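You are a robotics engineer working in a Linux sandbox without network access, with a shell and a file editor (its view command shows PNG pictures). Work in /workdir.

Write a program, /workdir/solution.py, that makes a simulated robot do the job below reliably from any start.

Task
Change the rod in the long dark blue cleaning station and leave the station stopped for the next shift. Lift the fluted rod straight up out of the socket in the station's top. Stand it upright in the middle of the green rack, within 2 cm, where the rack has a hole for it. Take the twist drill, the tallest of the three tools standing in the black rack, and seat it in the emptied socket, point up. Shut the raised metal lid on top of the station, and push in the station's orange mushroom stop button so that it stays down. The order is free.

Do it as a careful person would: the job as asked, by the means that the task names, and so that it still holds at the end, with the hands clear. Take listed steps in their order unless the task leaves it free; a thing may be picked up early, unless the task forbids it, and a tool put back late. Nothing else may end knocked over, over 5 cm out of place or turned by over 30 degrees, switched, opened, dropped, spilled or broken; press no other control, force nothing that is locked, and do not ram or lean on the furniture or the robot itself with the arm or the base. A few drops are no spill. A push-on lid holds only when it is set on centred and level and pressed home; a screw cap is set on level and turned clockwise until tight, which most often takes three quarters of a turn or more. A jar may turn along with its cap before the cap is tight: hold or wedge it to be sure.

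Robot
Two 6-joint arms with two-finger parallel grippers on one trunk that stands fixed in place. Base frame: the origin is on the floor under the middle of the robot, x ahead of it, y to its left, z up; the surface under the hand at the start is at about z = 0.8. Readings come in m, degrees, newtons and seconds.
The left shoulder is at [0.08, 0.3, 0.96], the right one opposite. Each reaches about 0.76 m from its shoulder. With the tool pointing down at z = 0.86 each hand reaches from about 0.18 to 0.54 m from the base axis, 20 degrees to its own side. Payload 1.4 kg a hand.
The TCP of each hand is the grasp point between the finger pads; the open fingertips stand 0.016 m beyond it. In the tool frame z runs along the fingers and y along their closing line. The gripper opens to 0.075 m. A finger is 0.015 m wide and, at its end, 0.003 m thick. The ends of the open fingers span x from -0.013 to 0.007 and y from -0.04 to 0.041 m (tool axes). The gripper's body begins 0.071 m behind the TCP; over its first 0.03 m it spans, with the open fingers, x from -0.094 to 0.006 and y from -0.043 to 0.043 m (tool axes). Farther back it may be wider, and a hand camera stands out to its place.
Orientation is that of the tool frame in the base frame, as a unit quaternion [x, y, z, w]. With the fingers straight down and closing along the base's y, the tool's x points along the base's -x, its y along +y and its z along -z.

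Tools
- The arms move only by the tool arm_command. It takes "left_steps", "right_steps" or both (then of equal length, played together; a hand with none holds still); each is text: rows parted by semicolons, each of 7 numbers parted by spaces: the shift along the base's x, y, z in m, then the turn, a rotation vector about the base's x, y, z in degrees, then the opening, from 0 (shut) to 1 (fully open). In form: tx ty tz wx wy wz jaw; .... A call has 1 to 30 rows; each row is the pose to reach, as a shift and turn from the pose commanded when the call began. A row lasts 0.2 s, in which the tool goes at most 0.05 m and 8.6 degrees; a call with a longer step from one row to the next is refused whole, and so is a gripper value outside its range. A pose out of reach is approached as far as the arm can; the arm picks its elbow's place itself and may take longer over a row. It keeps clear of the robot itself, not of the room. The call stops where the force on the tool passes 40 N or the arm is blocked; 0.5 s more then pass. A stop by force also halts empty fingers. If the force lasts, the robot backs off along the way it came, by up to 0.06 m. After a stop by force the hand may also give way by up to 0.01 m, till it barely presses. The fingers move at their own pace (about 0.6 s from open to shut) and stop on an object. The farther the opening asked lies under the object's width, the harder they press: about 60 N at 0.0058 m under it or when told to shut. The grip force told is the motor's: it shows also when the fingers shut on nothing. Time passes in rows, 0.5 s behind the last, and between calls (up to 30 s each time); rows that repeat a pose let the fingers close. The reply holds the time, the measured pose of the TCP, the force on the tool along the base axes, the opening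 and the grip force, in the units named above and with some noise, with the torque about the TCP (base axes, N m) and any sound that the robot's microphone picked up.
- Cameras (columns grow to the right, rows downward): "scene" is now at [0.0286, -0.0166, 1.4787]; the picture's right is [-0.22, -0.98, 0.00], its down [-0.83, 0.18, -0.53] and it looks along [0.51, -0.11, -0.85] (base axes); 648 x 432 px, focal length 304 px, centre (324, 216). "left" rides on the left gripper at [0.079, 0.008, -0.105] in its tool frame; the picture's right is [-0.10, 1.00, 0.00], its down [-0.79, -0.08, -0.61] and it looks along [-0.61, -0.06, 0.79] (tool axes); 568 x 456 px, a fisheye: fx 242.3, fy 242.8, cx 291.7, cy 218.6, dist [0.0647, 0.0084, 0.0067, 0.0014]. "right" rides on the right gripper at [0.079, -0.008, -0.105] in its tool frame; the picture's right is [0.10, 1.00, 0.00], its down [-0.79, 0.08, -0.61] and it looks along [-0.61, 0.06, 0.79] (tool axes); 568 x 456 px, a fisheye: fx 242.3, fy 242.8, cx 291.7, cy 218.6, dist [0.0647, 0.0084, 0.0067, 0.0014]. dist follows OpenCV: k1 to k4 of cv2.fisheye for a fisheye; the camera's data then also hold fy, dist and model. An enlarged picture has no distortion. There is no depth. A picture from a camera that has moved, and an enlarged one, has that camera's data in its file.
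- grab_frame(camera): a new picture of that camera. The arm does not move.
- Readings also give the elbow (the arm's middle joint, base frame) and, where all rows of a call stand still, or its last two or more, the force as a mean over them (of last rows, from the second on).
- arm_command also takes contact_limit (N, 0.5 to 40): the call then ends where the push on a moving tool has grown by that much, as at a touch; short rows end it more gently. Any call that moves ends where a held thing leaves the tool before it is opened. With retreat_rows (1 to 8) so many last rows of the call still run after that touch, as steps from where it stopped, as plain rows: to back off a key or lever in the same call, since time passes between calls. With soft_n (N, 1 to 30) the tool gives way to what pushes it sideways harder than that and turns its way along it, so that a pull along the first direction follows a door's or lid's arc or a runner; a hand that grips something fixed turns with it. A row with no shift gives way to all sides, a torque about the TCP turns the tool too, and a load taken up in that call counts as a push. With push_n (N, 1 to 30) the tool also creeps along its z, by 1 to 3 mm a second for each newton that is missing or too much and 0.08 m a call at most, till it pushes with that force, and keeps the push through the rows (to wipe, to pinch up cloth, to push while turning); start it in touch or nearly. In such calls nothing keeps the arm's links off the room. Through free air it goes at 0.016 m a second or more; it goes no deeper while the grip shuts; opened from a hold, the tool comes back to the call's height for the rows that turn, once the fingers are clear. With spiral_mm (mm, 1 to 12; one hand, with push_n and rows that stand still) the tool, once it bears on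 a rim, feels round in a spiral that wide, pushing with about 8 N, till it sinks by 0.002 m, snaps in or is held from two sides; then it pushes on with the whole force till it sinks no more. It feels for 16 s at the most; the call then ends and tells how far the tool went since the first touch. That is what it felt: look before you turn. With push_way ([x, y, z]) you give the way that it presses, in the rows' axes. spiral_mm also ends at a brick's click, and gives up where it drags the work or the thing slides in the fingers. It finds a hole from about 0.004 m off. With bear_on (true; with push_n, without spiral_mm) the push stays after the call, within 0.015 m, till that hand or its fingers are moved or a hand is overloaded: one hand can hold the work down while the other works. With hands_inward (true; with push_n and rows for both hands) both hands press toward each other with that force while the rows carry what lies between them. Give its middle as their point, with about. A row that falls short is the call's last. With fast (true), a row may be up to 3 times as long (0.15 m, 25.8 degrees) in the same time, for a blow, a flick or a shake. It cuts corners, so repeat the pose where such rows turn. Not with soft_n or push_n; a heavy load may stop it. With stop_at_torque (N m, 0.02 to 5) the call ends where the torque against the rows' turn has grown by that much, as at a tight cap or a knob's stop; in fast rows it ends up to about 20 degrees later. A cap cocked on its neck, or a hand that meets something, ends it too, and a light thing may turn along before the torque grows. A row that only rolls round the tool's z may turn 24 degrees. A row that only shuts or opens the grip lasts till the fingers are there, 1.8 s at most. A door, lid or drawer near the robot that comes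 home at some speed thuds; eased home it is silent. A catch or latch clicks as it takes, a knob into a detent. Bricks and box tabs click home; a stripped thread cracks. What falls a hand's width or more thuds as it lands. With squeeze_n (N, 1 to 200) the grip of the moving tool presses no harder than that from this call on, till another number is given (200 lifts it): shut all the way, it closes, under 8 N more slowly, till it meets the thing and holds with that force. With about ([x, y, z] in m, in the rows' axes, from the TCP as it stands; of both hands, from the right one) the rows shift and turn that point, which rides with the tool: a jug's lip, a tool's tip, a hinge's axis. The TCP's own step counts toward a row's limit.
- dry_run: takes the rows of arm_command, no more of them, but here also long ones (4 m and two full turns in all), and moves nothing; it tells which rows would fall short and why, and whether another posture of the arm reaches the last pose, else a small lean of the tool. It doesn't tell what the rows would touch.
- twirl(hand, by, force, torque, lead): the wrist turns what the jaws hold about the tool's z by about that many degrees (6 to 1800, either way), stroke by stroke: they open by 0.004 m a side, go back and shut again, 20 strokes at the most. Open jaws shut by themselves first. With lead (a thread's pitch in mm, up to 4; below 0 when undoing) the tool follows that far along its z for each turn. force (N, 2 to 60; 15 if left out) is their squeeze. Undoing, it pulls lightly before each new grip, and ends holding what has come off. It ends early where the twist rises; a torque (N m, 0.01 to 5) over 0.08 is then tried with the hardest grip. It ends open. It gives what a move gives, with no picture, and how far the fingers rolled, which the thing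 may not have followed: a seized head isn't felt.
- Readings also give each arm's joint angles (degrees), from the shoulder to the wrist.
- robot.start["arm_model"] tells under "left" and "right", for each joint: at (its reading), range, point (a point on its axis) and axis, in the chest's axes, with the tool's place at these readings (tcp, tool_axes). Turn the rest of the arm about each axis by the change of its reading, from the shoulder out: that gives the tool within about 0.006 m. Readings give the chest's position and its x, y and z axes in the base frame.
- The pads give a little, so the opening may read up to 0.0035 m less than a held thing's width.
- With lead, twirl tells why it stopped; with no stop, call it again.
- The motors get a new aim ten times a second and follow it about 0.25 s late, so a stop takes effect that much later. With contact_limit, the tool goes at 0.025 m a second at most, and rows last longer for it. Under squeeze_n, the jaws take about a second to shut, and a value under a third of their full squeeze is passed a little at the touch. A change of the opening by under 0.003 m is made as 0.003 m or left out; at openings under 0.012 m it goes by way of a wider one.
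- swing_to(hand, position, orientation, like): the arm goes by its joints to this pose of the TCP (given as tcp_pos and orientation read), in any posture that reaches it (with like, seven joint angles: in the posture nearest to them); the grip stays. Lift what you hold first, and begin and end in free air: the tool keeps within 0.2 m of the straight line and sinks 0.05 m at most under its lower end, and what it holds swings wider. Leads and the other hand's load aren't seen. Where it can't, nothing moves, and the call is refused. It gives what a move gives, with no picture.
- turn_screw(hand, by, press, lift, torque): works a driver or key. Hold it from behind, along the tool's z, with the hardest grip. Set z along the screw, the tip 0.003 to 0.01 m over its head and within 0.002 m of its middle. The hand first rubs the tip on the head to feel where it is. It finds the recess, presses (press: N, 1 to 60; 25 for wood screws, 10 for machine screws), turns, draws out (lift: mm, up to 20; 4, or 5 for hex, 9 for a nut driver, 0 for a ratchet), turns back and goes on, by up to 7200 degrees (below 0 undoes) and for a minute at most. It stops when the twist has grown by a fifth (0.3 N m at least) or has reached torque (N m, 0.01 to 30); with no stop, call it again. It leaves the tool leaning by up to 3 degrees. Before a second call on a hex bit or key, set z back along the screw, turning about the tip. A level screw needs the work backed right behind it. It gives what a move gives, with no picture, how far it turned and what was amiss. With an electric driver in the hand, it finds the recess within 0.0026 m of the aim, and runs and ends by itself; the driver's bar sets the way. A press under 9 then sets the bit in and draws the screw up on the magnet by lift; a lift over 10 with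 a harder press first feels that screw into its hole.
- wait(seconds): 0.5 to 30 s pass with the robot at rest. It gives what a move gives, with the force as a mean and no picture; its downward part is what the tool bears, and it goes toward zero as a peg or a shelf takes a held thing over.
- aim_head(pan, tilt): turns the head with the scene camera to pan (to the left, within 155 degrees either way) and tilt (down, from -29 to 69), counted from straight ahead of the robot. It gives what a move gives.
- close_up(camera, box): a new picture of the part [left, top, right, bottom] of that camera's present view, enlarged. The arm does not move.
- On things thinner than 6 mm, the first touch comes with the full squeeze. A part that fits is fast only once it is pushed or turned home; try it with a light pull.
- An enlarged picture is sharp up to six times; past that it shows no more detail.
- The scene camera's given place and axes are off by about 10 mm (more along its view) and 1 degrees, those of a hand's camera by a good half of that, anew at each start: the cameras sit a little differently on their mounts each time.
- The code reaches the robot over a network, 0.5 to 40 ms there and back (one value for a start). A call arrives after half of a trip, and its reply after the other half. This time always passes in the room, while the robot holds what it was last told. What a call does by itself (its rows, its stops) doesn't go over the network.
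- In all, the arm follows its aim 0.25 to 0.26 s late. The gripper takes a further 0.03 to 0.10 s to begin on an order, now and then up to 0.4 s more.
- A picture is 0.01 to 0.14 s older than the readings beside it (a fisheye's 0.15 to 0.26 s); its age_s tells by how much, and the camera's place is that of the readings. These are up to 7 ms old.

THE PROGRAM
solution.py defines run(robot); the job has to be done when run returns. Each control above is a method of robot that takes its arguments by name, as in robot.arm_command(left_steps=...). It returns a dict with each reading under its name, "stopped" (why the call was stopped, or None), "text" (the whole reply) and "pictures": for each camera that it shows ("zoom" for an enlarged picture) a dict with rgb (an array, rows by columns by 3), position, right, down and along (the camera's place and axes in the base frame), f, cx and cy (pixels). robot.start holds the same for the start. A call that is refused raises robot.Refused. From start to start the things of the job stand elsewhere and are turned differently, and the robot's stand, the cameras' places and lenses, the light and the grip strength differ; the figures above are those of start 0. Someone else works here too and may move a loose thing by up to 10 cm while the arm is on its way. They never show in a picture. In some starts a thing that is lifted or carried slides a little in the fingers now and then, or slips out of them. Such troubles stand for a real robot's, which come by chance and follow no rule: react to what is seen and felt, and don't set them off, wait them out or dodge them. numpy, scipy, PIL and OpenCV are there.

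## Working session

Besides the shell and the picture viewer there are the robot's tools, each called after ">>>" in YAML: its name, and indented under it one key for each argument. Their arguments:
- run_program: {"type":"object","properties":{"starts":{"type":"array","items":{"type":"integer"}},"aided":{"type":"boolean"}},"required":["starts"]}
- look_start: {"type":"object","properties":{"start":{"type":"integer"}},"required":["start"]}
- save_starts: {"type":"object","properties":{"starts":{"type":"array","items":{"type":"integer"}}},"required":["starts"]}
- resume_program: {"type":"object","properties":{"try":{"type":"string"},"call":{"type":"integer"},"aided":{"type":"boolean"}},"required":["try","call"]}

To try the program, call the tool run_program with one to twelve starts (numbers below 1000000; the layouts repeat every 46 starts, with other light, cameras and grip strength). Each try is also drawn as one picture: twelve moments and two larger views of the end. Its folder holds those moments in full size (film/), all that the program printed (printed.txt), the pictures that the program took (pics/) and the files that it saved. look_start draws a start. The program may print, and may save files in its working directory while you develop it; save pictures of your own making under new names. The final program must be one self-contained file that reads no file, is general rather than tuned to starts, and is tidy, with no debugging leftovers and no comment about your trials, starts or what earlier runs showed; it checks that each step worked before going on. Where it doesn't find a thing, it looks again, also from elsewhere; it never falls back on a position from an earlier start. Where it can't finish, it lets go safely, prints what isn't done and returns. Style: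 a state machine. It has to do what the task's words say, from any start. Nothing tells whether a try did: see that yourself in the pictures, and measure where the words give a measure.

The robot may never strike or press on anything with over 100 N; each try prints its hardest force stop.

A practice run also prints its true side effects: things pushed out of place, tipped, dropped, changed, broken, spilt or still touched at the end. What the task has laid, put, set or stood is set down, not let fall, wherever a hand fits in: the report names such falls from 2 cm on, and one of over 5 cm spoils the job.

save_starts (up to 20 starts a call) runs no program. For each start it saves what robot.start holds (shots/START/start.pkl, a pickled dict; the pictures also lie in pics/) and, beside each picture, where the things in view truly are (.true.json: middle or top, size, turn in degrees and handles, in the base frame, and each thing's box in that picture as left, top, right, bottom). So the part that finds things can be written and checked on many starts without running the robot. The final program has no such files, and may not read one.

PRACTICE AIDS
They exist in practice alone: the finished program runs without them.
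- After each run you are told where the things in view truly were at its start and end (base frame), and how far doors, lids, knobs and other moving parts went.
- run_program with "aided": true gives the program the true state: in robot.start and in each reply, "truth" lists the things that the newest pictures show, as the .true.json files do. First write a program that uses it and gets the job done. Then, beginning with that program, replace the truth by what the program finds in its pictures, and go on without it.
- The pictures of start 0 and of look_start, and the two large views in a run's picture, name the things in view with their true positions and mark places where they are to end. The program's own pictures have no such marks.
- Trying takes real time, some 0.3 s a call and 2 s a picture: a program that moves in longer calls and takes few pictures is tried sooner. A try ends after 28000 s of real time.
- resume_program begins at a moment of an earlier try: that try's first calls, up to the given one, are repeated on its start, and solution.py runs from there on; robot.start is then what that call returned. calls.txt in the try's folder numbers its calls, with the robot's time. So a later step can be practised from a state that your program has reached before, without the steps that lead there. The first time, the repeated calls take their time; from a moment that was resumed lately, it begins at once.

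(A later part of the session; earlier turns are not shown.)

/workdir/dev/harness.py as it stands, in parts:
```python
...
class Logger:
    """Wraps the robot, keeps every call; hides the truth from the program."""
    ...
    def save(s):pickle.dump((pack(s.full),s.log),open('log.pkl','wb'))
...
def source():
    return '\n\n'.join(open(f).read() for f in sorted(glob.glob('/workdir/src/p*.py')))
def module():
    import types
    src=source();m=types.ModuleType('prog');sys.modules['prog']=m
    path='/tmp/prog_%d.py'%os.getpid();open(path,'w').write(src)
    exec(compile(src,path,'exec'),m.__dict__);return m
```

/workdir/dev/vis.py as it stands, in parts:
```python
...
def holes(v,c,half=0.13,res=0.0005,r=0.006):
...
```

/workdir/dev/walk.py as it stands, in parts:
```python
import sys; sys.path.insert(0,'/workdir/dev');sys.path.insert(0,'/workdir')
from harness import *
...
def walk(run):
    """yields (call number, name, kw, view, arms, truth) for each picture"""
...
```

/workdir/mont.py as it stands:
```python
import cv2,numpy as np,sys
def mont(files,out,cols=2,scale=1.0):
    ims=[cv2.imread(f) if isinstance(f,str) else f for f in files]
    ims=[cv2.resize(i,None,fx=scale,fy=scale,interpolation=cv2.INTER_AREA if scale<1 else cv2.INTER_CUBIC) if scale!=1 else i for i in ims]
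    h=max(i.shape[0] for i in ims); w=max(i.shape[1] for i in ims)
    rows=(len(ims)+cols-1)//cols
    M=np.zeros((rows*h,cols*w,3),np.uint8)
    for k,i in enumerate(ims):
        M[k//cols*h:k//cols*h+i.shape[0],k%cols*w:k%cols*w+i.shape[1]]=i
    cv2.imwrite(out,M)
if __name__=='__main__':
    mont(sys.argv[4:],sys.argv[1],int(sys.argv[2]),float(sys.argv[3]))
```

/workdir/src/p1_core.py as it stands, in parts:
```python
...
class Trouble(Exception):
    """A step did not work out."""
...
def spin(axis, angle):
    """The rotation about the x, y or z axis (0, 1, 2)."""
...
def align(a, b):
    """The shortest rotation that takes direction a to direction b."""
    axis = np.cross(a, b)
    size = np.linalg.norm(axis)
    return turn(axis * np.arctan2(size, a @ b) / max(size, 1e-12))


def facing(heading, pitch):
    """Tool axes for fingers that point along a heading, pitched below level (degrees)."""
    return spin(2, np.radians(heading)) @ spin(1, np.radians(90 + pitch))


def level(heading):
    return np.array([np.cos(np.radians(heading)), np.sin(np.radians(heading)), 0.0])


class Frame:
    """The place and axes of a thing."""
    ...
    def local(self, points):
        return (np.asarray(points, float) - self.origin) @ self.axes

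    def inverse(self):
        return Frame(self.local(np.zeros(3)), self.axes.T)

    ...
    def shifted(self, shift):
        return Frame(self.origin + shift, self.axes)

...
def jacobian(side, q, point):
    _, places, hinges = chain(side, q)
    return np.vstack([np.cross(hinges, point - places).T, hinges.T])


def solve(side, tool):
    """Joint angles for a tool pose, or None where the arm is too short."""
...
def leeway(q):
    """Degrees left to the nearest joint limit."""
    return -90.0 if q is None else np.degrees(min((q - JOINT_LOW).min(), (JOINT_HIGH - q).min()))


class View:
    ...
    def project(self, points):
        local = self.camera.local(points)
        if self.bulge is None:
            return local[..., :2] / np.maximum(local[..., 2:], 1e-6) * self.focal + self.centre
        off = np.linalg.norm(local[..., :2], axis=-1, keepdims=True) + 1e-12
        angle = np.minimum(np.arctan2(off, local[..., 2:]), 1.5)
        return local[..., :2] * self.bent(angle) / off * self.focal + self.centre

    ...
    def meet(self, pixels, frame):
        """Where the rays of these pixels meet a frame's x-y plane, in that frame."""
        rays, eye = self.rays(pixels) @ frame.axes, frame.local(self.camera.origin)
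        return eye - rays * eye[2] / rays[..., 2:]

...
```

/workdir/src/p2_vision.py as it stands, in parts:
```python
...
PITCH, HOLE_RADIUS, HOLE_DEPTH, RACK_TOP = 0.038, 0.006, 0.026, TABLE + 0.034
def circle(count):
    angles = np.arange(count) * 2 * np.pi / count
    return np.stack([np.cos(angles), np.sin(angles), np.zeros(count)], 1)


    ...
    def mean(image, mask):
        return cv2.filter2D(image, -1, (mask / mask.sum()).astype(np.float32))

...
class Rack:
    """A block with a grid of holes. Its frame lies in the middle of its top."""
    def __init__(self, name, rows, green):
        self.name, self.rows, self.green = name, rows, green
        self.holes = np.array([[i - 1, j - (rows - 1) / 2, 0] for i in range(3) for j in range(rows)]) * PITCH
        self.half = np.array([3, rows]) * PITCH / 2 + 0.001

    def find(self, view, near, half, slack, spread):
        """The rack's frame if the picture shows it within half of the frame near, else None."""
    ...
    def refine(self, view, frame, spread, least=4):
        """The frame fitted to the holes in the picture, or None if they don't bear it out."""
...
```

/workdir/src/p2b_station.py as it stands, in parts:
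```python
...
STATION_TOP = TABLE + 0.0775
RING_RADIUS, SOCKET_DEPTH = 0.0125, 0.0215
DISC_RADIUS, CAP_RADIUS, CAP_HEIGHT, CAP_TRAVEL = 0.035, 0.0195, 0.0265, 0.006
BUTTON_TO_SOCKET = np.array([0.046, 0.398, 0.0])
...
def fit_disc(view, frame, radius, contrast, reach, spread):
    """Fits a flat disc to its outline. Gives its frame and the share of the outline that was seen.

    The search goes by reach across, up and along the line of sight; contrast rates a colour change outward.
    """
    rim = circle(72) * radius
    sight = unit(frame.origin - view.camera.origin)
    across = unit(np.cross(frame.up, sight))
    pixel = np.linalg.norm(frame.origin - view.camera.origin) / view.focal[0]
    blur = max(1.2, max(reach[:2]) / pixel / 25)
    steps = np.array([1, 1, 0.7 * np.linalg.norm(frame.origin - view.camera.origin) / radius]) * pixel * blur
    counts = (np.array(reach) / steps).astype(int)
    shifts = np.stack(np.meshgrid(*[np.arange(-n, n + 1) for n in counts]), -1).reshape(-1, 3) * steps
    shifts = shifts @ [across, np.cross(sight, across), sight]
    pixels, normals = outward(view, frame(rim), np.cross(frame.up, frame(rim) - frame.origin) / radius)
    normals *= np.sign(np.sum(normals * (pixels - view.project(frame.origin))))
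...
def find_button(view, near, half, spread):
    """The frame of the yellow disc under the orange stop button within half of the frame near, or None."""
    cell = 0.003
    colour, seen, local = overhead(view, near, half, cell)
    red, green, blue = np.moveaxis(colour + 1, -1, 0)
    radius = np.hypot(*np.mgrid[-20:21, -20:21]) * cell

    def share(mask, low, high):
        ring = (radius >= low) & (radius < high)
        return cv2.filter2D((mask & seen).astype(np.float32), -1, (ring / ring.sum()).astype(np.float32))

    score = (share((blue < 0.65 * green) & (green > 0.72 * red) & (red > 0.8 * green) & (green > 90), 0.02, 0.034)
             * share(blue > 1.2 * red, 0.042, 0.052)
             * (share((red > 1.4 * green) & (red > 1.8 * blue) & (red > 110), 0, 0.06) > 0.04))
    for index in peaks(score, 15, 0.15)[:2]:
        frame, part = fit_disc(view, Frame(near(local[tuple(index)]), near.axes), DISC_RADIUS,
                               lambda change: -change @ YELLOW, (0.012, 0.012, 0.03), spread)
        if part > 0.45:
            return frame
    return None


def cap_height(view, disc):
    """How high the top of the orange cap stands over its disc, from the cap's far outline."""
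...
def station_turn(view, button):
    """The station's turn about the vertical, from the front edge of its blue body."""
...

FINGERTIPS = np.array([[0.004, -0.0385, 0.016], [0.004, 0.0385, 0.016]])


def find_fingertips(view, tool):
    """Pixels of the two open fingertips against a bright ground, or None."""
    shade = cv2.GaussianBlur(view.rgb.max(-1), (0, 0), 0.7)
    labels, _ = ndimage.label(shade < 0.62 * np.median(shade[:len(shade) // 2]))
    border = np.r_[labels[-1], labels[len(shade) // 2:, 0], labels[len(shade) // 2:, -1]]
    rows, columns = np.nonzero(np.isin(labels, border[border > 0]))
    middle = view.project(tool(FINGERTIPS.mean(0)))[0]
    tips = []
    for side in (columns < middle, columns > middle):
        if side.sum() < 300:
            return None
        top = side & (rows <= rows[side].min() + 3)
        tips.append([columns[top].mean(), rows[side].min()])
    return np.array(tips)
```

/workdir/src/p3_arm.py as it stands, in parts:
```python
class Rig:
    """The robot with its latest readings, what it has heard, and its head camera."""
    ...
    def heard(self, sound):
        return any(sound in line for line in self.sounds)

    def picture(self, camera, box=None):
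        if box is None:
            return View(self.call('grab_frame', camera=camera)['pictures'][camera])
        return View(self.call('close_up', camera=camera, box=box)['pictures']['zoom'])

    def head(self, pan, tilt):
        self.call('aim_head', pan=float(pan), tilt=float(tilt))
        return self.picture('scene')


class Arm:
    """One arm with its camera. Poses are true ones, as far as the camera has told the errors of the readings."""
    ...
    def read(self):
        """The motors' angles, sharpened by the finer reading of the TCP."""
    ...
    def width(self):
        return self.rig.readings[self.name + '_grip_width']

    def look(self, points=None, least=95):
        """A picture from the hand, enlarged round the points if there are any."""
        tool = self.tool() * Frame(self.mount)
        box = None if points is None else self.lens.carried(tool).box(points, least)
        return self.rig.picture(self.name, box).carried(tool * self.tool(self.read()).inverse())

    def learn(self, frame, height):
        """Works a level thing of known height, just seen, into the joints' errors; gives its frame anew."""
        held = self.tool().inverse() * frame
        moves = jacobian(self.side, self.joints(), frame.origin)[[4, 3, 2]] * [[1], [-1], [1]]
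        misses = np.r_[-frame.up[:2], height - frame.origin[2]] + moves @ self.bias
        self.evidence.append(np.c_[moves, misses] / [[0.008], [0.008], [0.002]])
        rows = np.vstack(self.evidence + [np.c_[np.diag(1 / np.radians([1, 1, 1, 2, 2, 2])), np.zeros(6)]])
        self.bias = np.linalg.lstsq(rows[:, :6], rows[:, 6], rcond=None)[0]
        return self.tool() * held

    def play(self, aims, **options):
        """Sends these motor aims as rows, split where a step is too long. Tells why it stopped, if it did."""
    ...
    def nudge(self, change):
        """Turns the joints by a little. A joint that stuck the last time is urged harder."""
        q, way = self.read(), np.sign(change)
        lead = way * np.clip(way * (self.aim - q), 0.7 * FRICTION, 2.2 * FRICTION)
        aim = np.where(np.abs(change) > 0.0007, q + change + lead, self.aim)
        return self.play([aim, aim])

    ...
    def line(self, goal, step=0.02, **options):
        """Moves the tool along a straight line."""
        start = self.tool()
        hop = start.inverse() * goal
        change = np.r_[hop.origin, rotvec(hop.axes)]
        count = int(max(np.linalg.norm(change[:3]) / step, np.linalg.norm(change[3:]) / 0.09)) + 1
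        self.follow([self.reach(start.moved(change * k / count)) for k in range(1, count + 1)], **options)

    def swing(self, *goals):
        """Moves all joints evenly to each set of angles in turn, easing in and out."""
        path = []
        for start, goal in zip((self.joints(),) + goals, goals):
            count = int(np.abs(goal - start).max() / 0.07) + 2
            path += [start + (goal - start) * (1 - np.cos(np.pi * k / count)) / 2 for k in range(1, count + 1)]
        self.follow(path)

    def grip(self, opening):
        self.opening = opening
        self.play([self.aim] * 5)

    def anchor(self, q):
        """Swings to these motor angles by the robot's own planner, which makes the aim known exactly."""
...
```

View /workdir/pics/m.png

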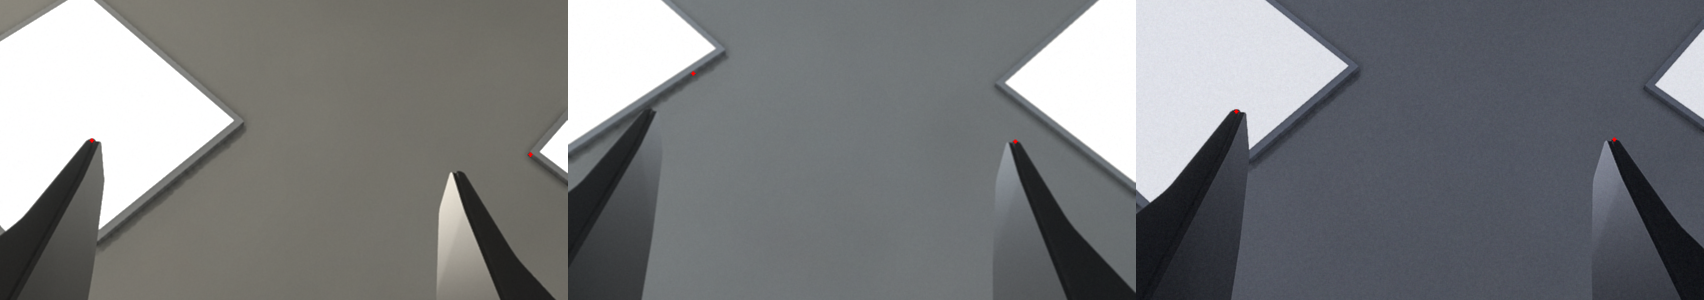

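```bash
cd /workdir; python3 - <<'EOF'
s=open('src/p2b_station.py').read()
s=s.replace("RING_RADIUS, SOCKET_DEPTH = 0.0125, 0.0215","RING_RADIUS, RING_WALL, SOCKET_DEPTH = 0.0128, 0.0004, 0.0215")
s=s.replace("DISC_RADIUS, CAP_RADIUS, CAP_HEIGHT, CAP_TRAVEL = 0.035, 0.0195, 0.0265, 0.006","DISC_RADIUS, CAP_RADIUS, CAP_HEIGHT, CAP_TRAVEL = 0.036, 0.0213, 0.029, 0.006")
s=s.replace("""    rim = circle(72) * radius
    sight""","""    rim = circle(72) * radius
    rim[rim @ frame.local(view.camera.origin) > 0, 2] = -RING_WALL
    sight""")
s=s.replace("""(share((blue < 0.65 * green) & (green > 0.72 * red) & (red > 0.8 * green) & (green > 90), 0.02, 0.034)
             * share(blue > 1.2 * red, 0.042, 0.052)
             * (share((red > 1.4 * green) & (red > 1.8 * blue) & (red > 110), 0, 0.06) > 0.04))""","""(share((blue < 0.8 * green) & (green > 0.75 * red) & (red > 0.8 * green) & (green > 90), 0.02, 0.035)
             * share(blue > 1.1 * red, 0.042, 0.052)
             * (share((red > 1.2 * green) & (red > 1.4 * blue) & (red > 110), 0, 0.06) > 0.04))""")
i=s.index('def find_fingertips')
s=s[:i]+'''def find_fingertips(shade, middle):
    """Pixels of the open fingertips left and right of a column, where shade is 1 for the ground; or None."""
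    labels, _ = ndimage.label(ndimage.binary_opening(shade < 0.65, np.ones((3, 3))))
    lower = labels[-len(labels) // 3:]
    sizes = np.bincount(lower.ravel(), minlength=labels.max() + 1)
    rows, columns = np.nonzero((labels > 0) & (sizes[labels] > 500))
    tips = []
    for side in (columns < middle, columns > middle):
        if not side.any():
            return None
        tips.append([columns[side & (rows <= rows[side].min() + 3)].mean(), rows[side].min()])
    return np.array(tips)
'''
s=s.replace("FINGERTIPS = np.array([[0.004, -0.0385, 0.016], [0.004, 0.0385, 0.016]])","FINGERTIPS = np.array([[0.004, -0.039, 0.016], [0.004, 0.039, 0.016]])")
open('src/p2b_station.py','w').write(s)

s=open('src/p3_arm.py').read()
s=s.replace('''    def learn(self, frame, height):''','''    def find_camera(self):
        """Looks at the open fingertips against the ceiling, to tell where the camera really sits."""
        shade = 0
        for index, (swivel, wrist) in enumerate([(40, -15), (40, -27), (30, -5), (50, -35), (20, -20)]):
            self.swing(np.radians([swivel * self.side, -20, 100, wrist, 0, 0]))
            tool = self.tool()
            view = self.look(tool(FINGERTIPS * [1, 1.5, 1]))
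            bright = cv2.GaussianBlur(view.rgb.max(-1), (0, 0), 0.7)
            shade = np.maximum(shade, bright / np.percentile(bright[:len(bright) // 2], 25))
            tips = find_fingertips(shade, view.project(tool(FINGERTIPS.mean(0)))[0]) if index else None
            if tips is not None:
                fit = least_squares(lambda shift: (view.project(tool(FINGERTIPS - shift)) - tips).ravel(), np.zeros(3))
                if np.abs(fit.fun).max() < 4 and np.linalg.norm(fit.x) < 0.045:
                    self.mount = fit.x
                    return
        raise Trouble(f'the {self.name} fingertips were not made out')

    def learn(self, frame, height):''')
open('src/p3_arm.py','w').write(s)
EOF
cat > src/p4_plan.py <<'EOF'
ROD_RADIUS, ROD_LENGTH, DRILL_LENGTH = 0.005, 0.1, 0.089
GRIP_BELOW_TOP = 0.012

# Balls (x, y, z, radius in the tool frame) that cover the camera, its stalk and the gripper's underside.
HAND_BALLS = np.array([[0.085, 0, -0.113, 0.017], [0.06, 0, -0.11, 0.012], [0.035, 0, -0.11, 0.012],
                       *([-0.005, y, -0.085, 0.02] for y in (-0.045, -0.015, 0.015, 0.045)),
                       *([-0.005, y, -0.045, 0.014] for y in (-0.025, 0.025)),
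                       [-0.03, 0, -0.13, 0.04], [-0.044, 0, -0.19, 0.04]])


def grasp(length, pitch):
    """The frame of a rod's foot in the tool frame, when the rod is held near its top by fingers of this pitch."""
    axes = facing(0, pitch).T
    return Frame(-(length - GRIP_BELOW_TOP) * axes[:, 2], axes)


def headed(frame, heading):
    """The frame with the same place and up, and its x along a heading."""
    return Frame(frame.origin, align(UP, frame.up) @ spin(2, np.radians(heading)))


def bearing(side, point):
    """The heading from a shoulder to a point."""
    return np.degrees(np.arctan2(point[1] - SHOULDER[1] * side, point[0] - SHOULDER[0]))


def folded(swivel):
    return np.r_[swivel, np.radians([-20, 115, 50, 0, 0])]


def block(frame, low, high):
    return frame, np.array(low), np.array(high)


def post(place, height):
    return block(Frame(place), [-ROD_RADIUS, -ROD_RADIUS, 0], [ROD_RADIUS, ROD_RADIUS, height])


def clearance(tool, blocks, balls=HAND_BALLS):
    """The least distance from the balls on the tool to the blocks."""
    centres = tool(balls[:, :3])
    gaps = [np.linalg.norm(np.maximum(np.maximum(low - frame.local(centres), frame.local(centres) - high), 0), axis=1)
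            for frame, low, high in blocks]
    return (np.min(gaps, 0) - balls[:, 3]).min()


def best_heading(arm, mouth, held, heights, blocks, posts=()):
    """The best heading for working a rod at a hole, with its score: under zero where none will do.

    The foot goes through these heights over the hole's mouth; posts are things that should not hide it.
    """
    best = (-99.0, 0.0)
    for heading in bearing(arm.side, mouth.origin) + np.arange(-125, 126, 2.5):
        tools = [headed(mouth.shifted(height * UP), heading) * held.inverse() for height in heights]
        joints = [solve(arm.side, tool) for tool in tools]
        if any(q is None for q in joints):
            continue
        room = min(leeway(q - arm.bias) for q in joints)
        gap = min(clearance(tool, blocks) for tool in tools)
        score = min(room - 2, 1000 * gap - 3, 10) + min(gap, 0.04) * 50 - abs(joints[0][4])
        for place in posts:
            ahead, beside, _ = headed(mouth, heading).local(place)
            if abs(ahead) < 0.13:
                score -= max(0.0, 1 - abs(beside) / (0.025 if ahead < 0 else 0.02)) * (8 if ahead < 0 else 3)
        best = max(best, (score, heading))
    return best
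EOF
cat > src/p5_job.py <<'EOF'
LOOSE = np.array([0.03, 0.03, 0.03, 0.1, 0.1, 0.3])
FROM_HEAD = np.array([0.1, 0.1, 0.01, 0.01, 0.01, 0.3])
TIGHT = np.array([0.002, 0.004, 0.002, 0.02, 0.004, 0.02])


class Job:
    """The state machine. Each state is a method that checks its own work and names the next state."""

    def __init__(self, robot):
        self.rig = Rig(robot)
        self.arms = [Arm(self.rig, 'left'), Arm(self.rig, 'right')]
        self.worker = None
        self.green, self.black = Rack('green rack', 3, True), Rack('black rack', 4, False)
        self.button = self.socket = None
        self.lid_open = True
        self.held = None

    # ---- getting about ----

    def blocks(self):
        """What the hands must keep clear of."""
        found = [block(Frame([0, 0, 0]), [0, -2, 0], [2, 2, TABLE + 0.016]),
                 block(Frame([0, 0, 0]), [-1, -0.45, 0], [0.17, 0.45, 0.89]),
                 block(self.socket, [-0.087, -0.46, -0.1], [0.2, 0.45, 0.0]),
                 post(self.socket.origin, ROD_LENGTH - SOCKET_DEPTH),
                 block(self.button, [-0.025, -0.05, 0], [0.15, 0.05, CAP_HEIGHT])]
        if self.lid_open:
            found.append(block(self.socket, [-0.02, -0.07, 0], [0.065, -0.02, 0.145]))
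        for rack in (self.green, self.black):
            found.append(block(rack.frame, [*-rack.half, -0.04], [*rack.half, 0]))
            found += [post(rack.frame(rack.holes[index]), height) for index, height in rack.tools.items()]
        return found

    def travel(self, arm, goal):
        """Takes an arm to these joint angles over the things on the bench, by the shortest way that is clear."""
        start, blocks = arm.joints(), self.blocks()
        balls = np.vstack([HAND_BALLS, [0, 0, 0.008, 0.012]] + ([[*self.held.origin, 0.008]] if self.held else []))
        if abs(start[0]) > 1.3 and start[1] < -0.3:
            arm.swing(folded(goal[0]))
            start = arm.joints()

        def gap(stops):
            return min(clearance(arm.tool(a + (b - a) * part), blocks, balls)
                       for a, b in zip([start] + stops, stops) for part in np.linspace(0, 1, 16))

        def raised(q, by):
            return np.clip(q + np.radians([0, -0.3, -1, 0.8, 0, 0]) * by, JOINT_LOW + 0.08, JOINT_HIGH - 0.08)

        enough = min(0.035, *(clearance(arm.tool(q), blocks, balls) - 0.002 for q in (start, goal)))
        ways = [[goal], [raised(start, 12), raised(goal, 12), goal], [raised(start, 25), raised(goal, 25), goal]]
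        arm.swing(*max(ways, key=lambda stops: min(gap(stops), enough)))

    def park(self, arm):
        if abs(arm.joints()[0]) < 1.3:
            self.travel(arm, folded(arm.joints()[0]))
        arm.swing(folded(1.4 * arm.side))

    def view_from(self, arm, point, stands):
        """Goes to the first stand (heading, pitch, way back, height) that the arm reaches with ease."""
        for heading, pitch, back, height in stands:
            q = solve(arm.side, Frame(point - back * level(heading) + height * UP, facing(heading, pitch)))
            if q is not None and leeway(q - arm.bias) > 4:
                return self.travel(arm, q)
        raise Trouble(f'the {arm.name} hand cannot get a view of {np.round(point, 2)}')

    def servo(self, arm, held, goal):
        """One small step that brings the foot of a rod to the goal's place and its axis to the goal's up."""
        foot = arm.tool() * held
        miss = np.r_[goal.origin - foot.origin, 0.05 * np.cross(foot.up, goal.up)[:2]]
        moves = jacobian(arm.side, arm.joints(), foot.origin)[:5] * [[1], [1], [1], [0.05], [0.05]]
        ease = np.array([0.15, 1, 1, 1, 1, 1])
        moves = moves * ease
        return arm.nudge(ease * (moves.T @ np.linalg.solve(moves @ moves.T + 1e-5 * np.eye(5), miss)))

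    # ---- looking ----

    def search(self, rack):
        """Finds a rack with the head, sweeping the bench."""
        for tilt_by, x in ((0, 0.36), (6, 0.45), (-6, 0.28)):
            for y in sorted((0.0, 0.3, -0.3, 0.6, -0.6), key=lambda y: abs(y - rack.frame.origin[1])):
                near = Frame([x, y, RACK_TOP])
                view = self.rig.head(np.degrees(np.arctan2(y, x)), min(62 - 25 * abs(y) + tilt_by, 68))
                view = self.rig.picture('scene', view.box(near(circle(16) * 0.24), 120))
                frame = rack.find(view, near, 0.26, 0.15, FROM_HEAD)
                frame = frame and rack.refine(view, frame, FROM_HEAD)
                if frame:
                    rack.frame = frame
                    rack.views = [(view, frame)]
                    return
        raise Trouble(f'the {rack.name} was not found')

    def sight_rack(self, arm, rack):
        """Looks at a rack from above with the hand's camera, and learns the arm's errors from it."""
        for back in (0.0, 0.1):
            middle = rack.frame.origin
            heading = bearing(arm.side, middle)
            self.view_from(arm, middle, [(heading, pitch, back, 0.15 + back / 2) for pitch in (60, 70, 80, 90, 45)])
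            frame = rack.find(arm.look(), Frame(middle), 0.19, 0.4, LOOSE)
            if frame:
                view = arm.look(frame(rack.holes * 1.5) + np.array([0, 0.07])[:, None, None] * UP)
                frame = rack.refine(view, frame, LOOSE)
            if frame:
                rack.views.append((view, frame))
                rack.frame = arm.learn(frame, RACK_TOP)
                return
        raise Trouble(f'the {rack.name} is not where it was seen')

    def sight_station(self, arm, near, finder, size):
        """Finds the socket's ring or the button's disc with the hand's camera, and learns the arm's errors."""
        heading = bearing(arm.side, near.origin)
        for aside, height in ((0, 0.14), (12, 0.12), (-12, 0.16)):
            self.view_from(arm, near.origin, [(heading + aside, pitch, back, height)
                                              for back in (0.11, 0.14, 0.17) for pitch in (35, 28)])
            frame = finder(arm.look(near(circle(8) * 0.1)), near, 0.09, LOOSE)
            frame = frame and finder(arm.look(frame(circle(8) * size)), frame, 0.02, LOOSE)
            if frame:
                frame = arm.learn(frame, STATION_TOP)
                return Frame(frame.origin, align(near.up, frame.up) @ near.axes)
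        raise Trouble('a part of the station is not where it was expected')

    def track_socket(self, arm, extra=()):
        """Follows the socket's ring from close by."""
        near = headed(self.socket, bearing(arm.side, self.socket.origin))
        view = arm.look(np.vstack([near(circle(8) * 0.022), *extra]))
        for reach in ((0.004, 0.003, 0.003), (0.01, 0.008, 0.008)):
            frame, share = fit_disc(view, near, RING_RADIUS, ring_contrast, reach, TIGHT)
            if share > 0.55:
                self.socket = frame * near.inverse() * self.socket
                return view, self.socket
        return view, None

    # ---- the states ----

    def begin(self):
        for arm in self.arms:
            arm.line(arm.tool().shifted(0.12 * UP))
            arm.anchor(np.radians([40 * arm.side, -20, 100, -15, 0, 0]))
            arm.find_camera()
            arm.swing(folded(1.4 * arm.side))
        return self.survey

    def survey(self):
        for pan, tilt in ((0, 48), (-25, 45), (25, 45), (-50, 40), (0, 30)):
            view = self.rig.head(pan, tilt)
            button = find_button(view, Frame([0.7, 0, STATION_TOP]), (0.3, 0.8), FROM_HEAD)
            if button:
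                break
        else:
            raise Trouble('the stop button was not found')
        place = view.meet(view.project(button.origin), Frame(STATION_TOP * UP)) + STATION_TOP * UP
        self.button = Frame(place, spin(2, station_turn(view, place)))
        self.socket = Frame(self.button(BUTTON_TO_SOCKET), self.button.axes)
        for rack, beside in ((self.green, 0.05), (self.black, -0.15)):
            rack.frame = Frame([0.35, self.socket.origin[1] + beside, RACK_TOP])
            self.search(rack)
        self.worker = self.nearer(self.socket.origin)
        return self.press_button

    def nearer(self, point):
        return self.arms[int(point[1] < 0)]

    def press_button(self):
        arm = self.nearer(self.button.origin)
        arm.grip(0.0)
        disc = self.sight_station(arm, self.button, find_button, 0.065)
        heading, tip = bearing(arm.side, disc.origin), FINGERTIPS.mean(0)

        def over(height, pitch):
            return Frame(disc(height * UP), facing(heading, pitch)) * Frame(-tip)

        pitch = next((p for p in (40, 35, 30, 25, 20) if leeway(solve(arm.side, over(0.06, p))) > 10), 15)
        arm.line(over(CAP_HEIGHT + 0.025, pitch))
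        view = arm.look(disc(circle(8) * 0.06))
        disc = find_button(view, disc, 0.02, LOOSE) or disc
        print('DBG cap before', cap_height(view, disc), pitch)
        self.rig.sounds.clear()
        arm.line(over(CAP_HEIGHT - 0.004, pitch), step=0.006)
        touch, rest = arm.read(), arm.aim
        give = jacobian(arm.side, arm.joints(), arm.tool()(tip))[:3].T @ -disc.up / STIFFNESS
        for force in range(3, 22, 3):
            if arm.play([touch + give * (force - 1.5), touch + give * force]) or self.rig.heard('click'):
                break
        print('DBG force', force, self.rig.sounds, disc.local(arm.tool()(tip)))
        arm.play([arm.aim + (rest - arm.aim) * part for part in (0.3, 0.6, 0.8, 1.0)])
        arm.line(over(CAP_HEIGHT + 0.025, pitch), step=0.01)
        view = arm.look(disc(circle(8) * 0.06))
        disc = find_button(view, disc, 0.02, LOOSE) or disc
        print('DBG cap after', cap_height(view, disc))
        arm.line(arm.tool().shifted(0.04 * UP - 0.1 * level(heading)))
        if arm is not self.worker:
            self.park(arm)
        return self.inspect

    def inspect(self):
        for rack in (self.black, self.green):
            self.sight_rack(self.worker, rack)
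        return self.shut_lid

    def shut_lid(self):
        arm = self.worker
        arm.grip(0.0)
        self.socket = self.sight_station(arm, self.socket, find_ring, 0.03)
        tip = FINGERTIPS.mean(0)

        def at(x, y, z):
            place = self.socket([x, y, z])
            return Frame(place, facing(bearing(arm.side, place), 8)) * Frame(-tip)

        self.rig.sounds.clear()
        arm.line(at(-0.05, -0.005, 0.103))
        arm.line(at(-0.002, -0.012, 0.103), step=0.01)
        for y, z in ((-0.065, 0.1), (-0.098, 0.09), (-0.112, 0.083), (-0.122, 0.075)):
            arm.line(at(-0.002, y, z), step=0.008)
            print('DBG lid', y, self.rig.sounds)
            if self.rig.heard('click'):
                break
        self.lid_open = False
        arm.line(at(-0.06, -0.06, 0.11))
        return self.take_rod

    def take_rod(self):
        arm = self.worker
        best = None
        for pitch in (20, 17.5, 15, 12.5):
            held = grasp(ROD_LENGTH, pitch)
            a = best_heading(arm, self.socket, held, (-SOCKET_DEPTH, 0.015), self.blocks())
            b = best_heading(arm, self.green.frame, held, (-HOLE_DEPTH, 0.02, 0.06), self.blocks())
            print('DBG plan', pitch, a, b)
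            if best is None or min(a[0], b[0]) > best[0] + 1.5:
                best = (min(a[0], b[0]), held, a[1], b[1], pitch)
        _, held, heading, there, pitch = best

        def pose(mouth, heading, height, back=0.0):
            return headed(mouth, heading) * Frame([-back, 0, height]) * held.inverse()

        arm.grip(0.035)
        arm.line(pose(self.socket, heading, 0.0, 0.045))
        self.track_socket(arm)
        arm.line(pose(self.socket, heading, -0.008), step=0.01)
        for _ in range(6):
            self.track_socket(arm)
            goal = self.socket.shifted(-SOCKET_DEPTH * self.socket.up)
            miss = headed(goal, heading).local((arm.tool() * held).origin)
            tilt = np.degrees(headed(goal, heading).axes.T @ (arm.tool() * held).up)[:2]
            print('DBG pick', np.round(miss * 1000, 1), np.round(tilt, 1))
            if np.abs(miss / [0.002, 0.001, 0.002]).max() < 1 and np.abs(tilt).max() < 1.2:
                break
            self.servo(arm, held, goal)
        arm.grip(0.0)
        print('DBG width', arm.width())
        self.track_socket(arm, [self.socket(0.06 * UP)])
        held = arm.tool().inverse() * headed(self.socket.shifted(-SOCKET_DEPTH * self.socket.up), heading)
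        self.held = held
        for height in (-0.014, -0.007, 0.0, 0.008):
            self.servo(arm, held, self.socket.shifted(height * self.socket.up))
            self.track_socket(arm, [self.socket(0.045 * UP)])
            print('DBG lift', np.round(1000 * headed(self.socket, heading).local((arm.tool() * held).origin), 1),
                  np.round(np.degrees(headed(self.socket, heading).axes.T @ (arm.tool() * held).up)[:2], 1))
        arm.line(pose(self.socket, heading, 0.04, 0.06))
        arm.look((arm.tool() * held)([[0, 0, -0.01], [0, 0, 0.05]]))
        self.travel(arm, arm.reach(pose(self.green.frame, there, 0.06)))
        arm.look((arm.tool() * held)([[0, 0, -0.01], [0, 0, 0.05]]))
        for height in (0.02, 0.008):
            arm.line(pose(self.green.frame, there, height), step=0.01)
            arm.look()
            view = arm.look(self.green.frame(self.green.holes))
            self.green.frame = self.green.refine(view, self.green.frame, LOOSE) or self.green.frame
            print('DBG green', self.green.frame.origin, self.green.frame.up, len(self.green.debug[0]))
            arm.look((arm.tool() * held)([[0, 0, -0.02], [0, 0, 0.04]]))
        for height in (0.003, 0.002, 0.001, -0.002, -0.005, -0.009, -0.015, -0.021, -0.027):
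            self.servo(arm, held, self.green.frame.shifted(height * self.green.frame.up))
            view = arm.look(np.vstack([self.green.frame(self.green.holes), self.green.frame(0.04 * UP)]))
            fit = self.green.refine(view, self.green.frame, LOOSE)
            self.green.frame = fit or self.green.frame
            print('DBG down', np.round(1000 * headed(self.green.frame, there).local((arm.tool() * held).origin), 1),
                  np.round(np.degrees(headed(self.green.frame, there).axes.T @ (arm.tool() * held).up)[:2], 1), bool(fit))
        arm.grip(0.03)
        arm.line(arm.tool().shifted(0.05 * UP), step=0.01)
        return None


def run(robot):
    job = Job(robot)
    state = job.begin
    while state:
        state = state()
EOF
python3 - <<'EOF'
s=open('/workdir/src/p2_vision.py').read()
s=s.replace("""        self.half = np.array([3, rows]) * PITCH / 2 + 0.001
""","""        self.half = np.array([3, rows]) * PITCH / 2 + 0.001
        self.frame, self.tools, self.views = None, {}, []
""")
open('/workdir/src/p2_vision.py','w').write(s)
EOF
cat > solution.py <<'EOF'
import sys; sys.path.insert(0,'/workdir/dev')
from harness import *
import traceback, builtins
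P=module()
def run(robot):
    robot=Logger(robot);out=open('dbg.txt','w');open('prog.py','w').write(source())
    def pr(*a):
        builtins.print(len(robot.log),*a,file=out,flush=True)
        if not str(a[0]).startswith('DBG'):builtins.print(*a)
    P.print=pr
    try: P.run(robot)
    except Exception as e: traceback.print_exc(file=out);out.flush();print('EXC',repr(e))
    finally: robot.save()
EOF
python3 -c "import solution"
```

```text
(no output)
```

>>> run_program:
  starts: [1,8]
  aided: true

```text
start 1: the program ran to its end; ended at 0 s after 0 calls; force stops 0; side effects: none; picture: runs/015_start1/film.png
truly, at the start (base frame, m): fluted ball-nose rod middle [0.742, 0.061, 0.906], turned 0.0 degrees; finished rod rack middle [0.28, 0.128, 0.817], turned 49.0 degrees; carbide drill middle [0.366, -0.119, 0.852], turned 141.0 degrees; station rod socket top [0.742, 0.061, 0.856], turned 0.0 degrees; demagnetiser lid middle [0.764, 0.01, 0.946], turned to 105.0 degrees (shut 0.0, open 105.0); station emergency stop middle [0.696, -0.337, 0.899], slid to 0.0 (shut 0.0, open 0.006); thick end mill middle [0.451, 0.348, 0.81], turned -90.0 degrees; red rod tray middle [0.451, 0.36, 0.808], turned 0.0 degrees; green rod tray middle [0.451, 0.22, 0.808], turned 0.0 degrees; grey rod tray middle [0.535, -0.32, 0.808], turned 0.0 degrees; carbide rod blank middle [0.535, -0.358, 0.809], turned -90.0 degrees; short end mill middle [0.334, 0.131, 0.844], turned 49.0 degrees; short end mill middle [0.404, -0.119, 0.844], turned -125.0 degrees; incoming rod rack middle [0.366, -0.1, 0.817], turned 0.0 degrees; short end mill middle [0.328, -0.081, 0.844], turned 47.0 degrees
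truly, at the end (base frame, m): fluted ball-nose rod middle [0.742, 0.061, 0.906], turned 0.0 degrees; finished rod rack middle [0.28, 0.128, 0.817], turned 49.0 degrees; carbide drill middle [0.366, -0.119, 0.852], turned 141.0 degrees; station rod socket top [0.742, 0.061, 0.856], turned 0.0 degrees; demagnetiser lid middle [0.764, 0.01, 0.946], turned to 105.0 degrees (shut 0.0, open 105.0); station emergency stop middle [0.696, -0.337, 0.899], slid to 0.0 (shut 0.0, open 0.006); thick end mill middle [0.451, 0.348, 0.81], turned -90.0 degrees; red rod tray middle [0.451, 0.36, 0.808], turned 0.0 degrees; green rod tray middle [0.451, 0.22, 0.808], turned 0.0 degrees; grey rod tray middle [0.535, -0.32, 0.808], turned 0.0 degrees; carbide rod blank middle [0.535, -0.358, 0.809], turned -90.0 degrees; short end mill middle [0.334, 0.131, 0.844], turned 49.0 degrees; short end mill middle [0.404, -0.119, 0.844], turned -125.0 degrees; incoming rod rack middle [0.366, -0.1, 0.817], turned 0.0 degrees; short end mill middle [0.328, -0.081, 0.844], turned 47.0 degrees
truly, parts that move: demagnetiser lid turns from 0 (shut) to 105 (open) degrees: 105 at the start, 105 to 105 on the way, 105 at the end; station emergency stop slides from 0 (shut) to 6 (open) mm: 0 at the start, 0 to 0 on the way, 0 at the end
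EXC Trouble('the left arm cannot reach [0.395 0.3   1.008]')

start 8: the program ran to its end; ended at 44 s after 34 calls; force stops 0; side effects: none; picture: runs/015_start8/film.png
truly, at the start (base frame, m): fluted ball-nose rod middle [0.742, 0.311, 0.906], turned 0.0 degrees; finished rod rack middle [0.453, 0.308, 0.817], turned 91.0 degrees; carbide drill middle [0.403, 0.131, 0.852], turned 141.0 degrees; station rod socket top [0.742, 0.311, 0.856], turned 0.0 degrees; demagnetiser lid middle [0.764, 0.26, 0.946], turned to 105.0 degrees (shut 0.0, open 105.0); station emergency stop middle [0.696, -0.087, 0.899], slid to 0.0 (shut 0.0, open 0.006); short end mill middle [0.49, 0.347, 0.844], turned 91.0 degrees; short end mill middle [0.365, 0.169, 0.844], turned 47.0 degrees; incoming rod rack middle [0.403, 0.15, 0.817], turned 0.0 degrees; short end mill middle [0.441, 0.131, 0.844], turned -125.0 degrees; green rod tray middle [0.488, 0.47, 0.808], turned 0.0 degrees; carbide rod blank middle [0.535, -0.108, 0.809], turned -90.0 degrees; grey rod tray middle [0.535, -0.07, 0.808], turned 0.0 degrees; thick end mill middle [0.488, 0.598, 0.81], turned -90.0 degrees; tube cap middle [0.5, -0.615, 0.901], turned 0.0 degrees; red rod tray middle [0.488, 0.61, 0.808], turned 0.0 degrees
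truly, at the end (base frame, m): fluted ball-nose rod middle [0.742, 0.311, 0.906], turned 0.0 degrees; finished rod rack middle [0.453, 0.308, 0.817], turned 91.0 degrees; carbide drill middle [0.403, 0.131, 0.852], turned 141.0 degrees; station rod socket top [0.742, 0.311, 0.856], turned 0.0 degrees; demagnetiser lid middle [0.764, 0.26, 0.946], turned to 105.0 degrees (shut 0.0, open 105.0); station emergency stop middle [0.696, -0.087, 0.899], slid to 0.0 (shut 0.0, open 0.006); carbide rod blank middle [0.535, -0.108, 0.809], turned -90.0 degrees; grey rod tray middle [0.535, -0.07, 0.808], turned 0.0 degrees; blow button middle [0.761, -0.122, 0.882], slid to -0.0 (shut 0.0, open 0.004); stop button middle [0.757, -0.061, 0.882], slid to -0.0 (shut 0.0, open 0.004); demag button middle [0.811, -0.111, 0.882], slid to -0.0 (shut 0.0, open 0.004); reset button middle [0.81, -0.055, 0.882], slid to -0.0 (shut 0.0, open 0.004); station power selector middle [0.862, -0.1, 0.895], turned to 60.0 degrees (shut 0.0, open 60.0); short end mill middle [0.441, 0.131, 0.844], turned -125.0 degrees; incoming rod rack middle [0.403, 0.15, 0.817], turned 0.0 degrees; short end mill middle [0.365, 0.169, 0.844], turned 47.0 degrees
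truly, parts that move: demagnetiser lid turns from 0 (shut) to 105 (open) degrees: 105 at the start, 105 to 105 on the way, 105 at the end; station emergency stop slides from 0 (shut) to 6 (open) mm: 0 at the start, 0 to 0 on the way, 0 at the end; gauge lifting lever slides from 0 (shut) to 22 (open) mm: -0 at the start, -0 to -0 on the way, -0 at the end; blow button slides from 0 (shut) to 4 (open) mm: -0 at the start, -0 to -0 on the way, -0 at the end; stop button slides from 0 (shut) to 4 (open) mm: -0 at the start, -0 to -0 on the way, -0 at the end; demag button slides from 0 (shut) to 4 (open) mm: -0 at the start, -0 to -0 on the way, -0 at the end; reset button slides from 0 (shut) to 4 (open) mm: -0 at the start, -0 to -0 on the way, -0 at the end; station power selector turns from 0 (shut) to 60 (open) degrees: 60 at the start, 60 to 60 on the way, 60 at the end
EXC Trouble('a part of the station is not where it was expected')
```

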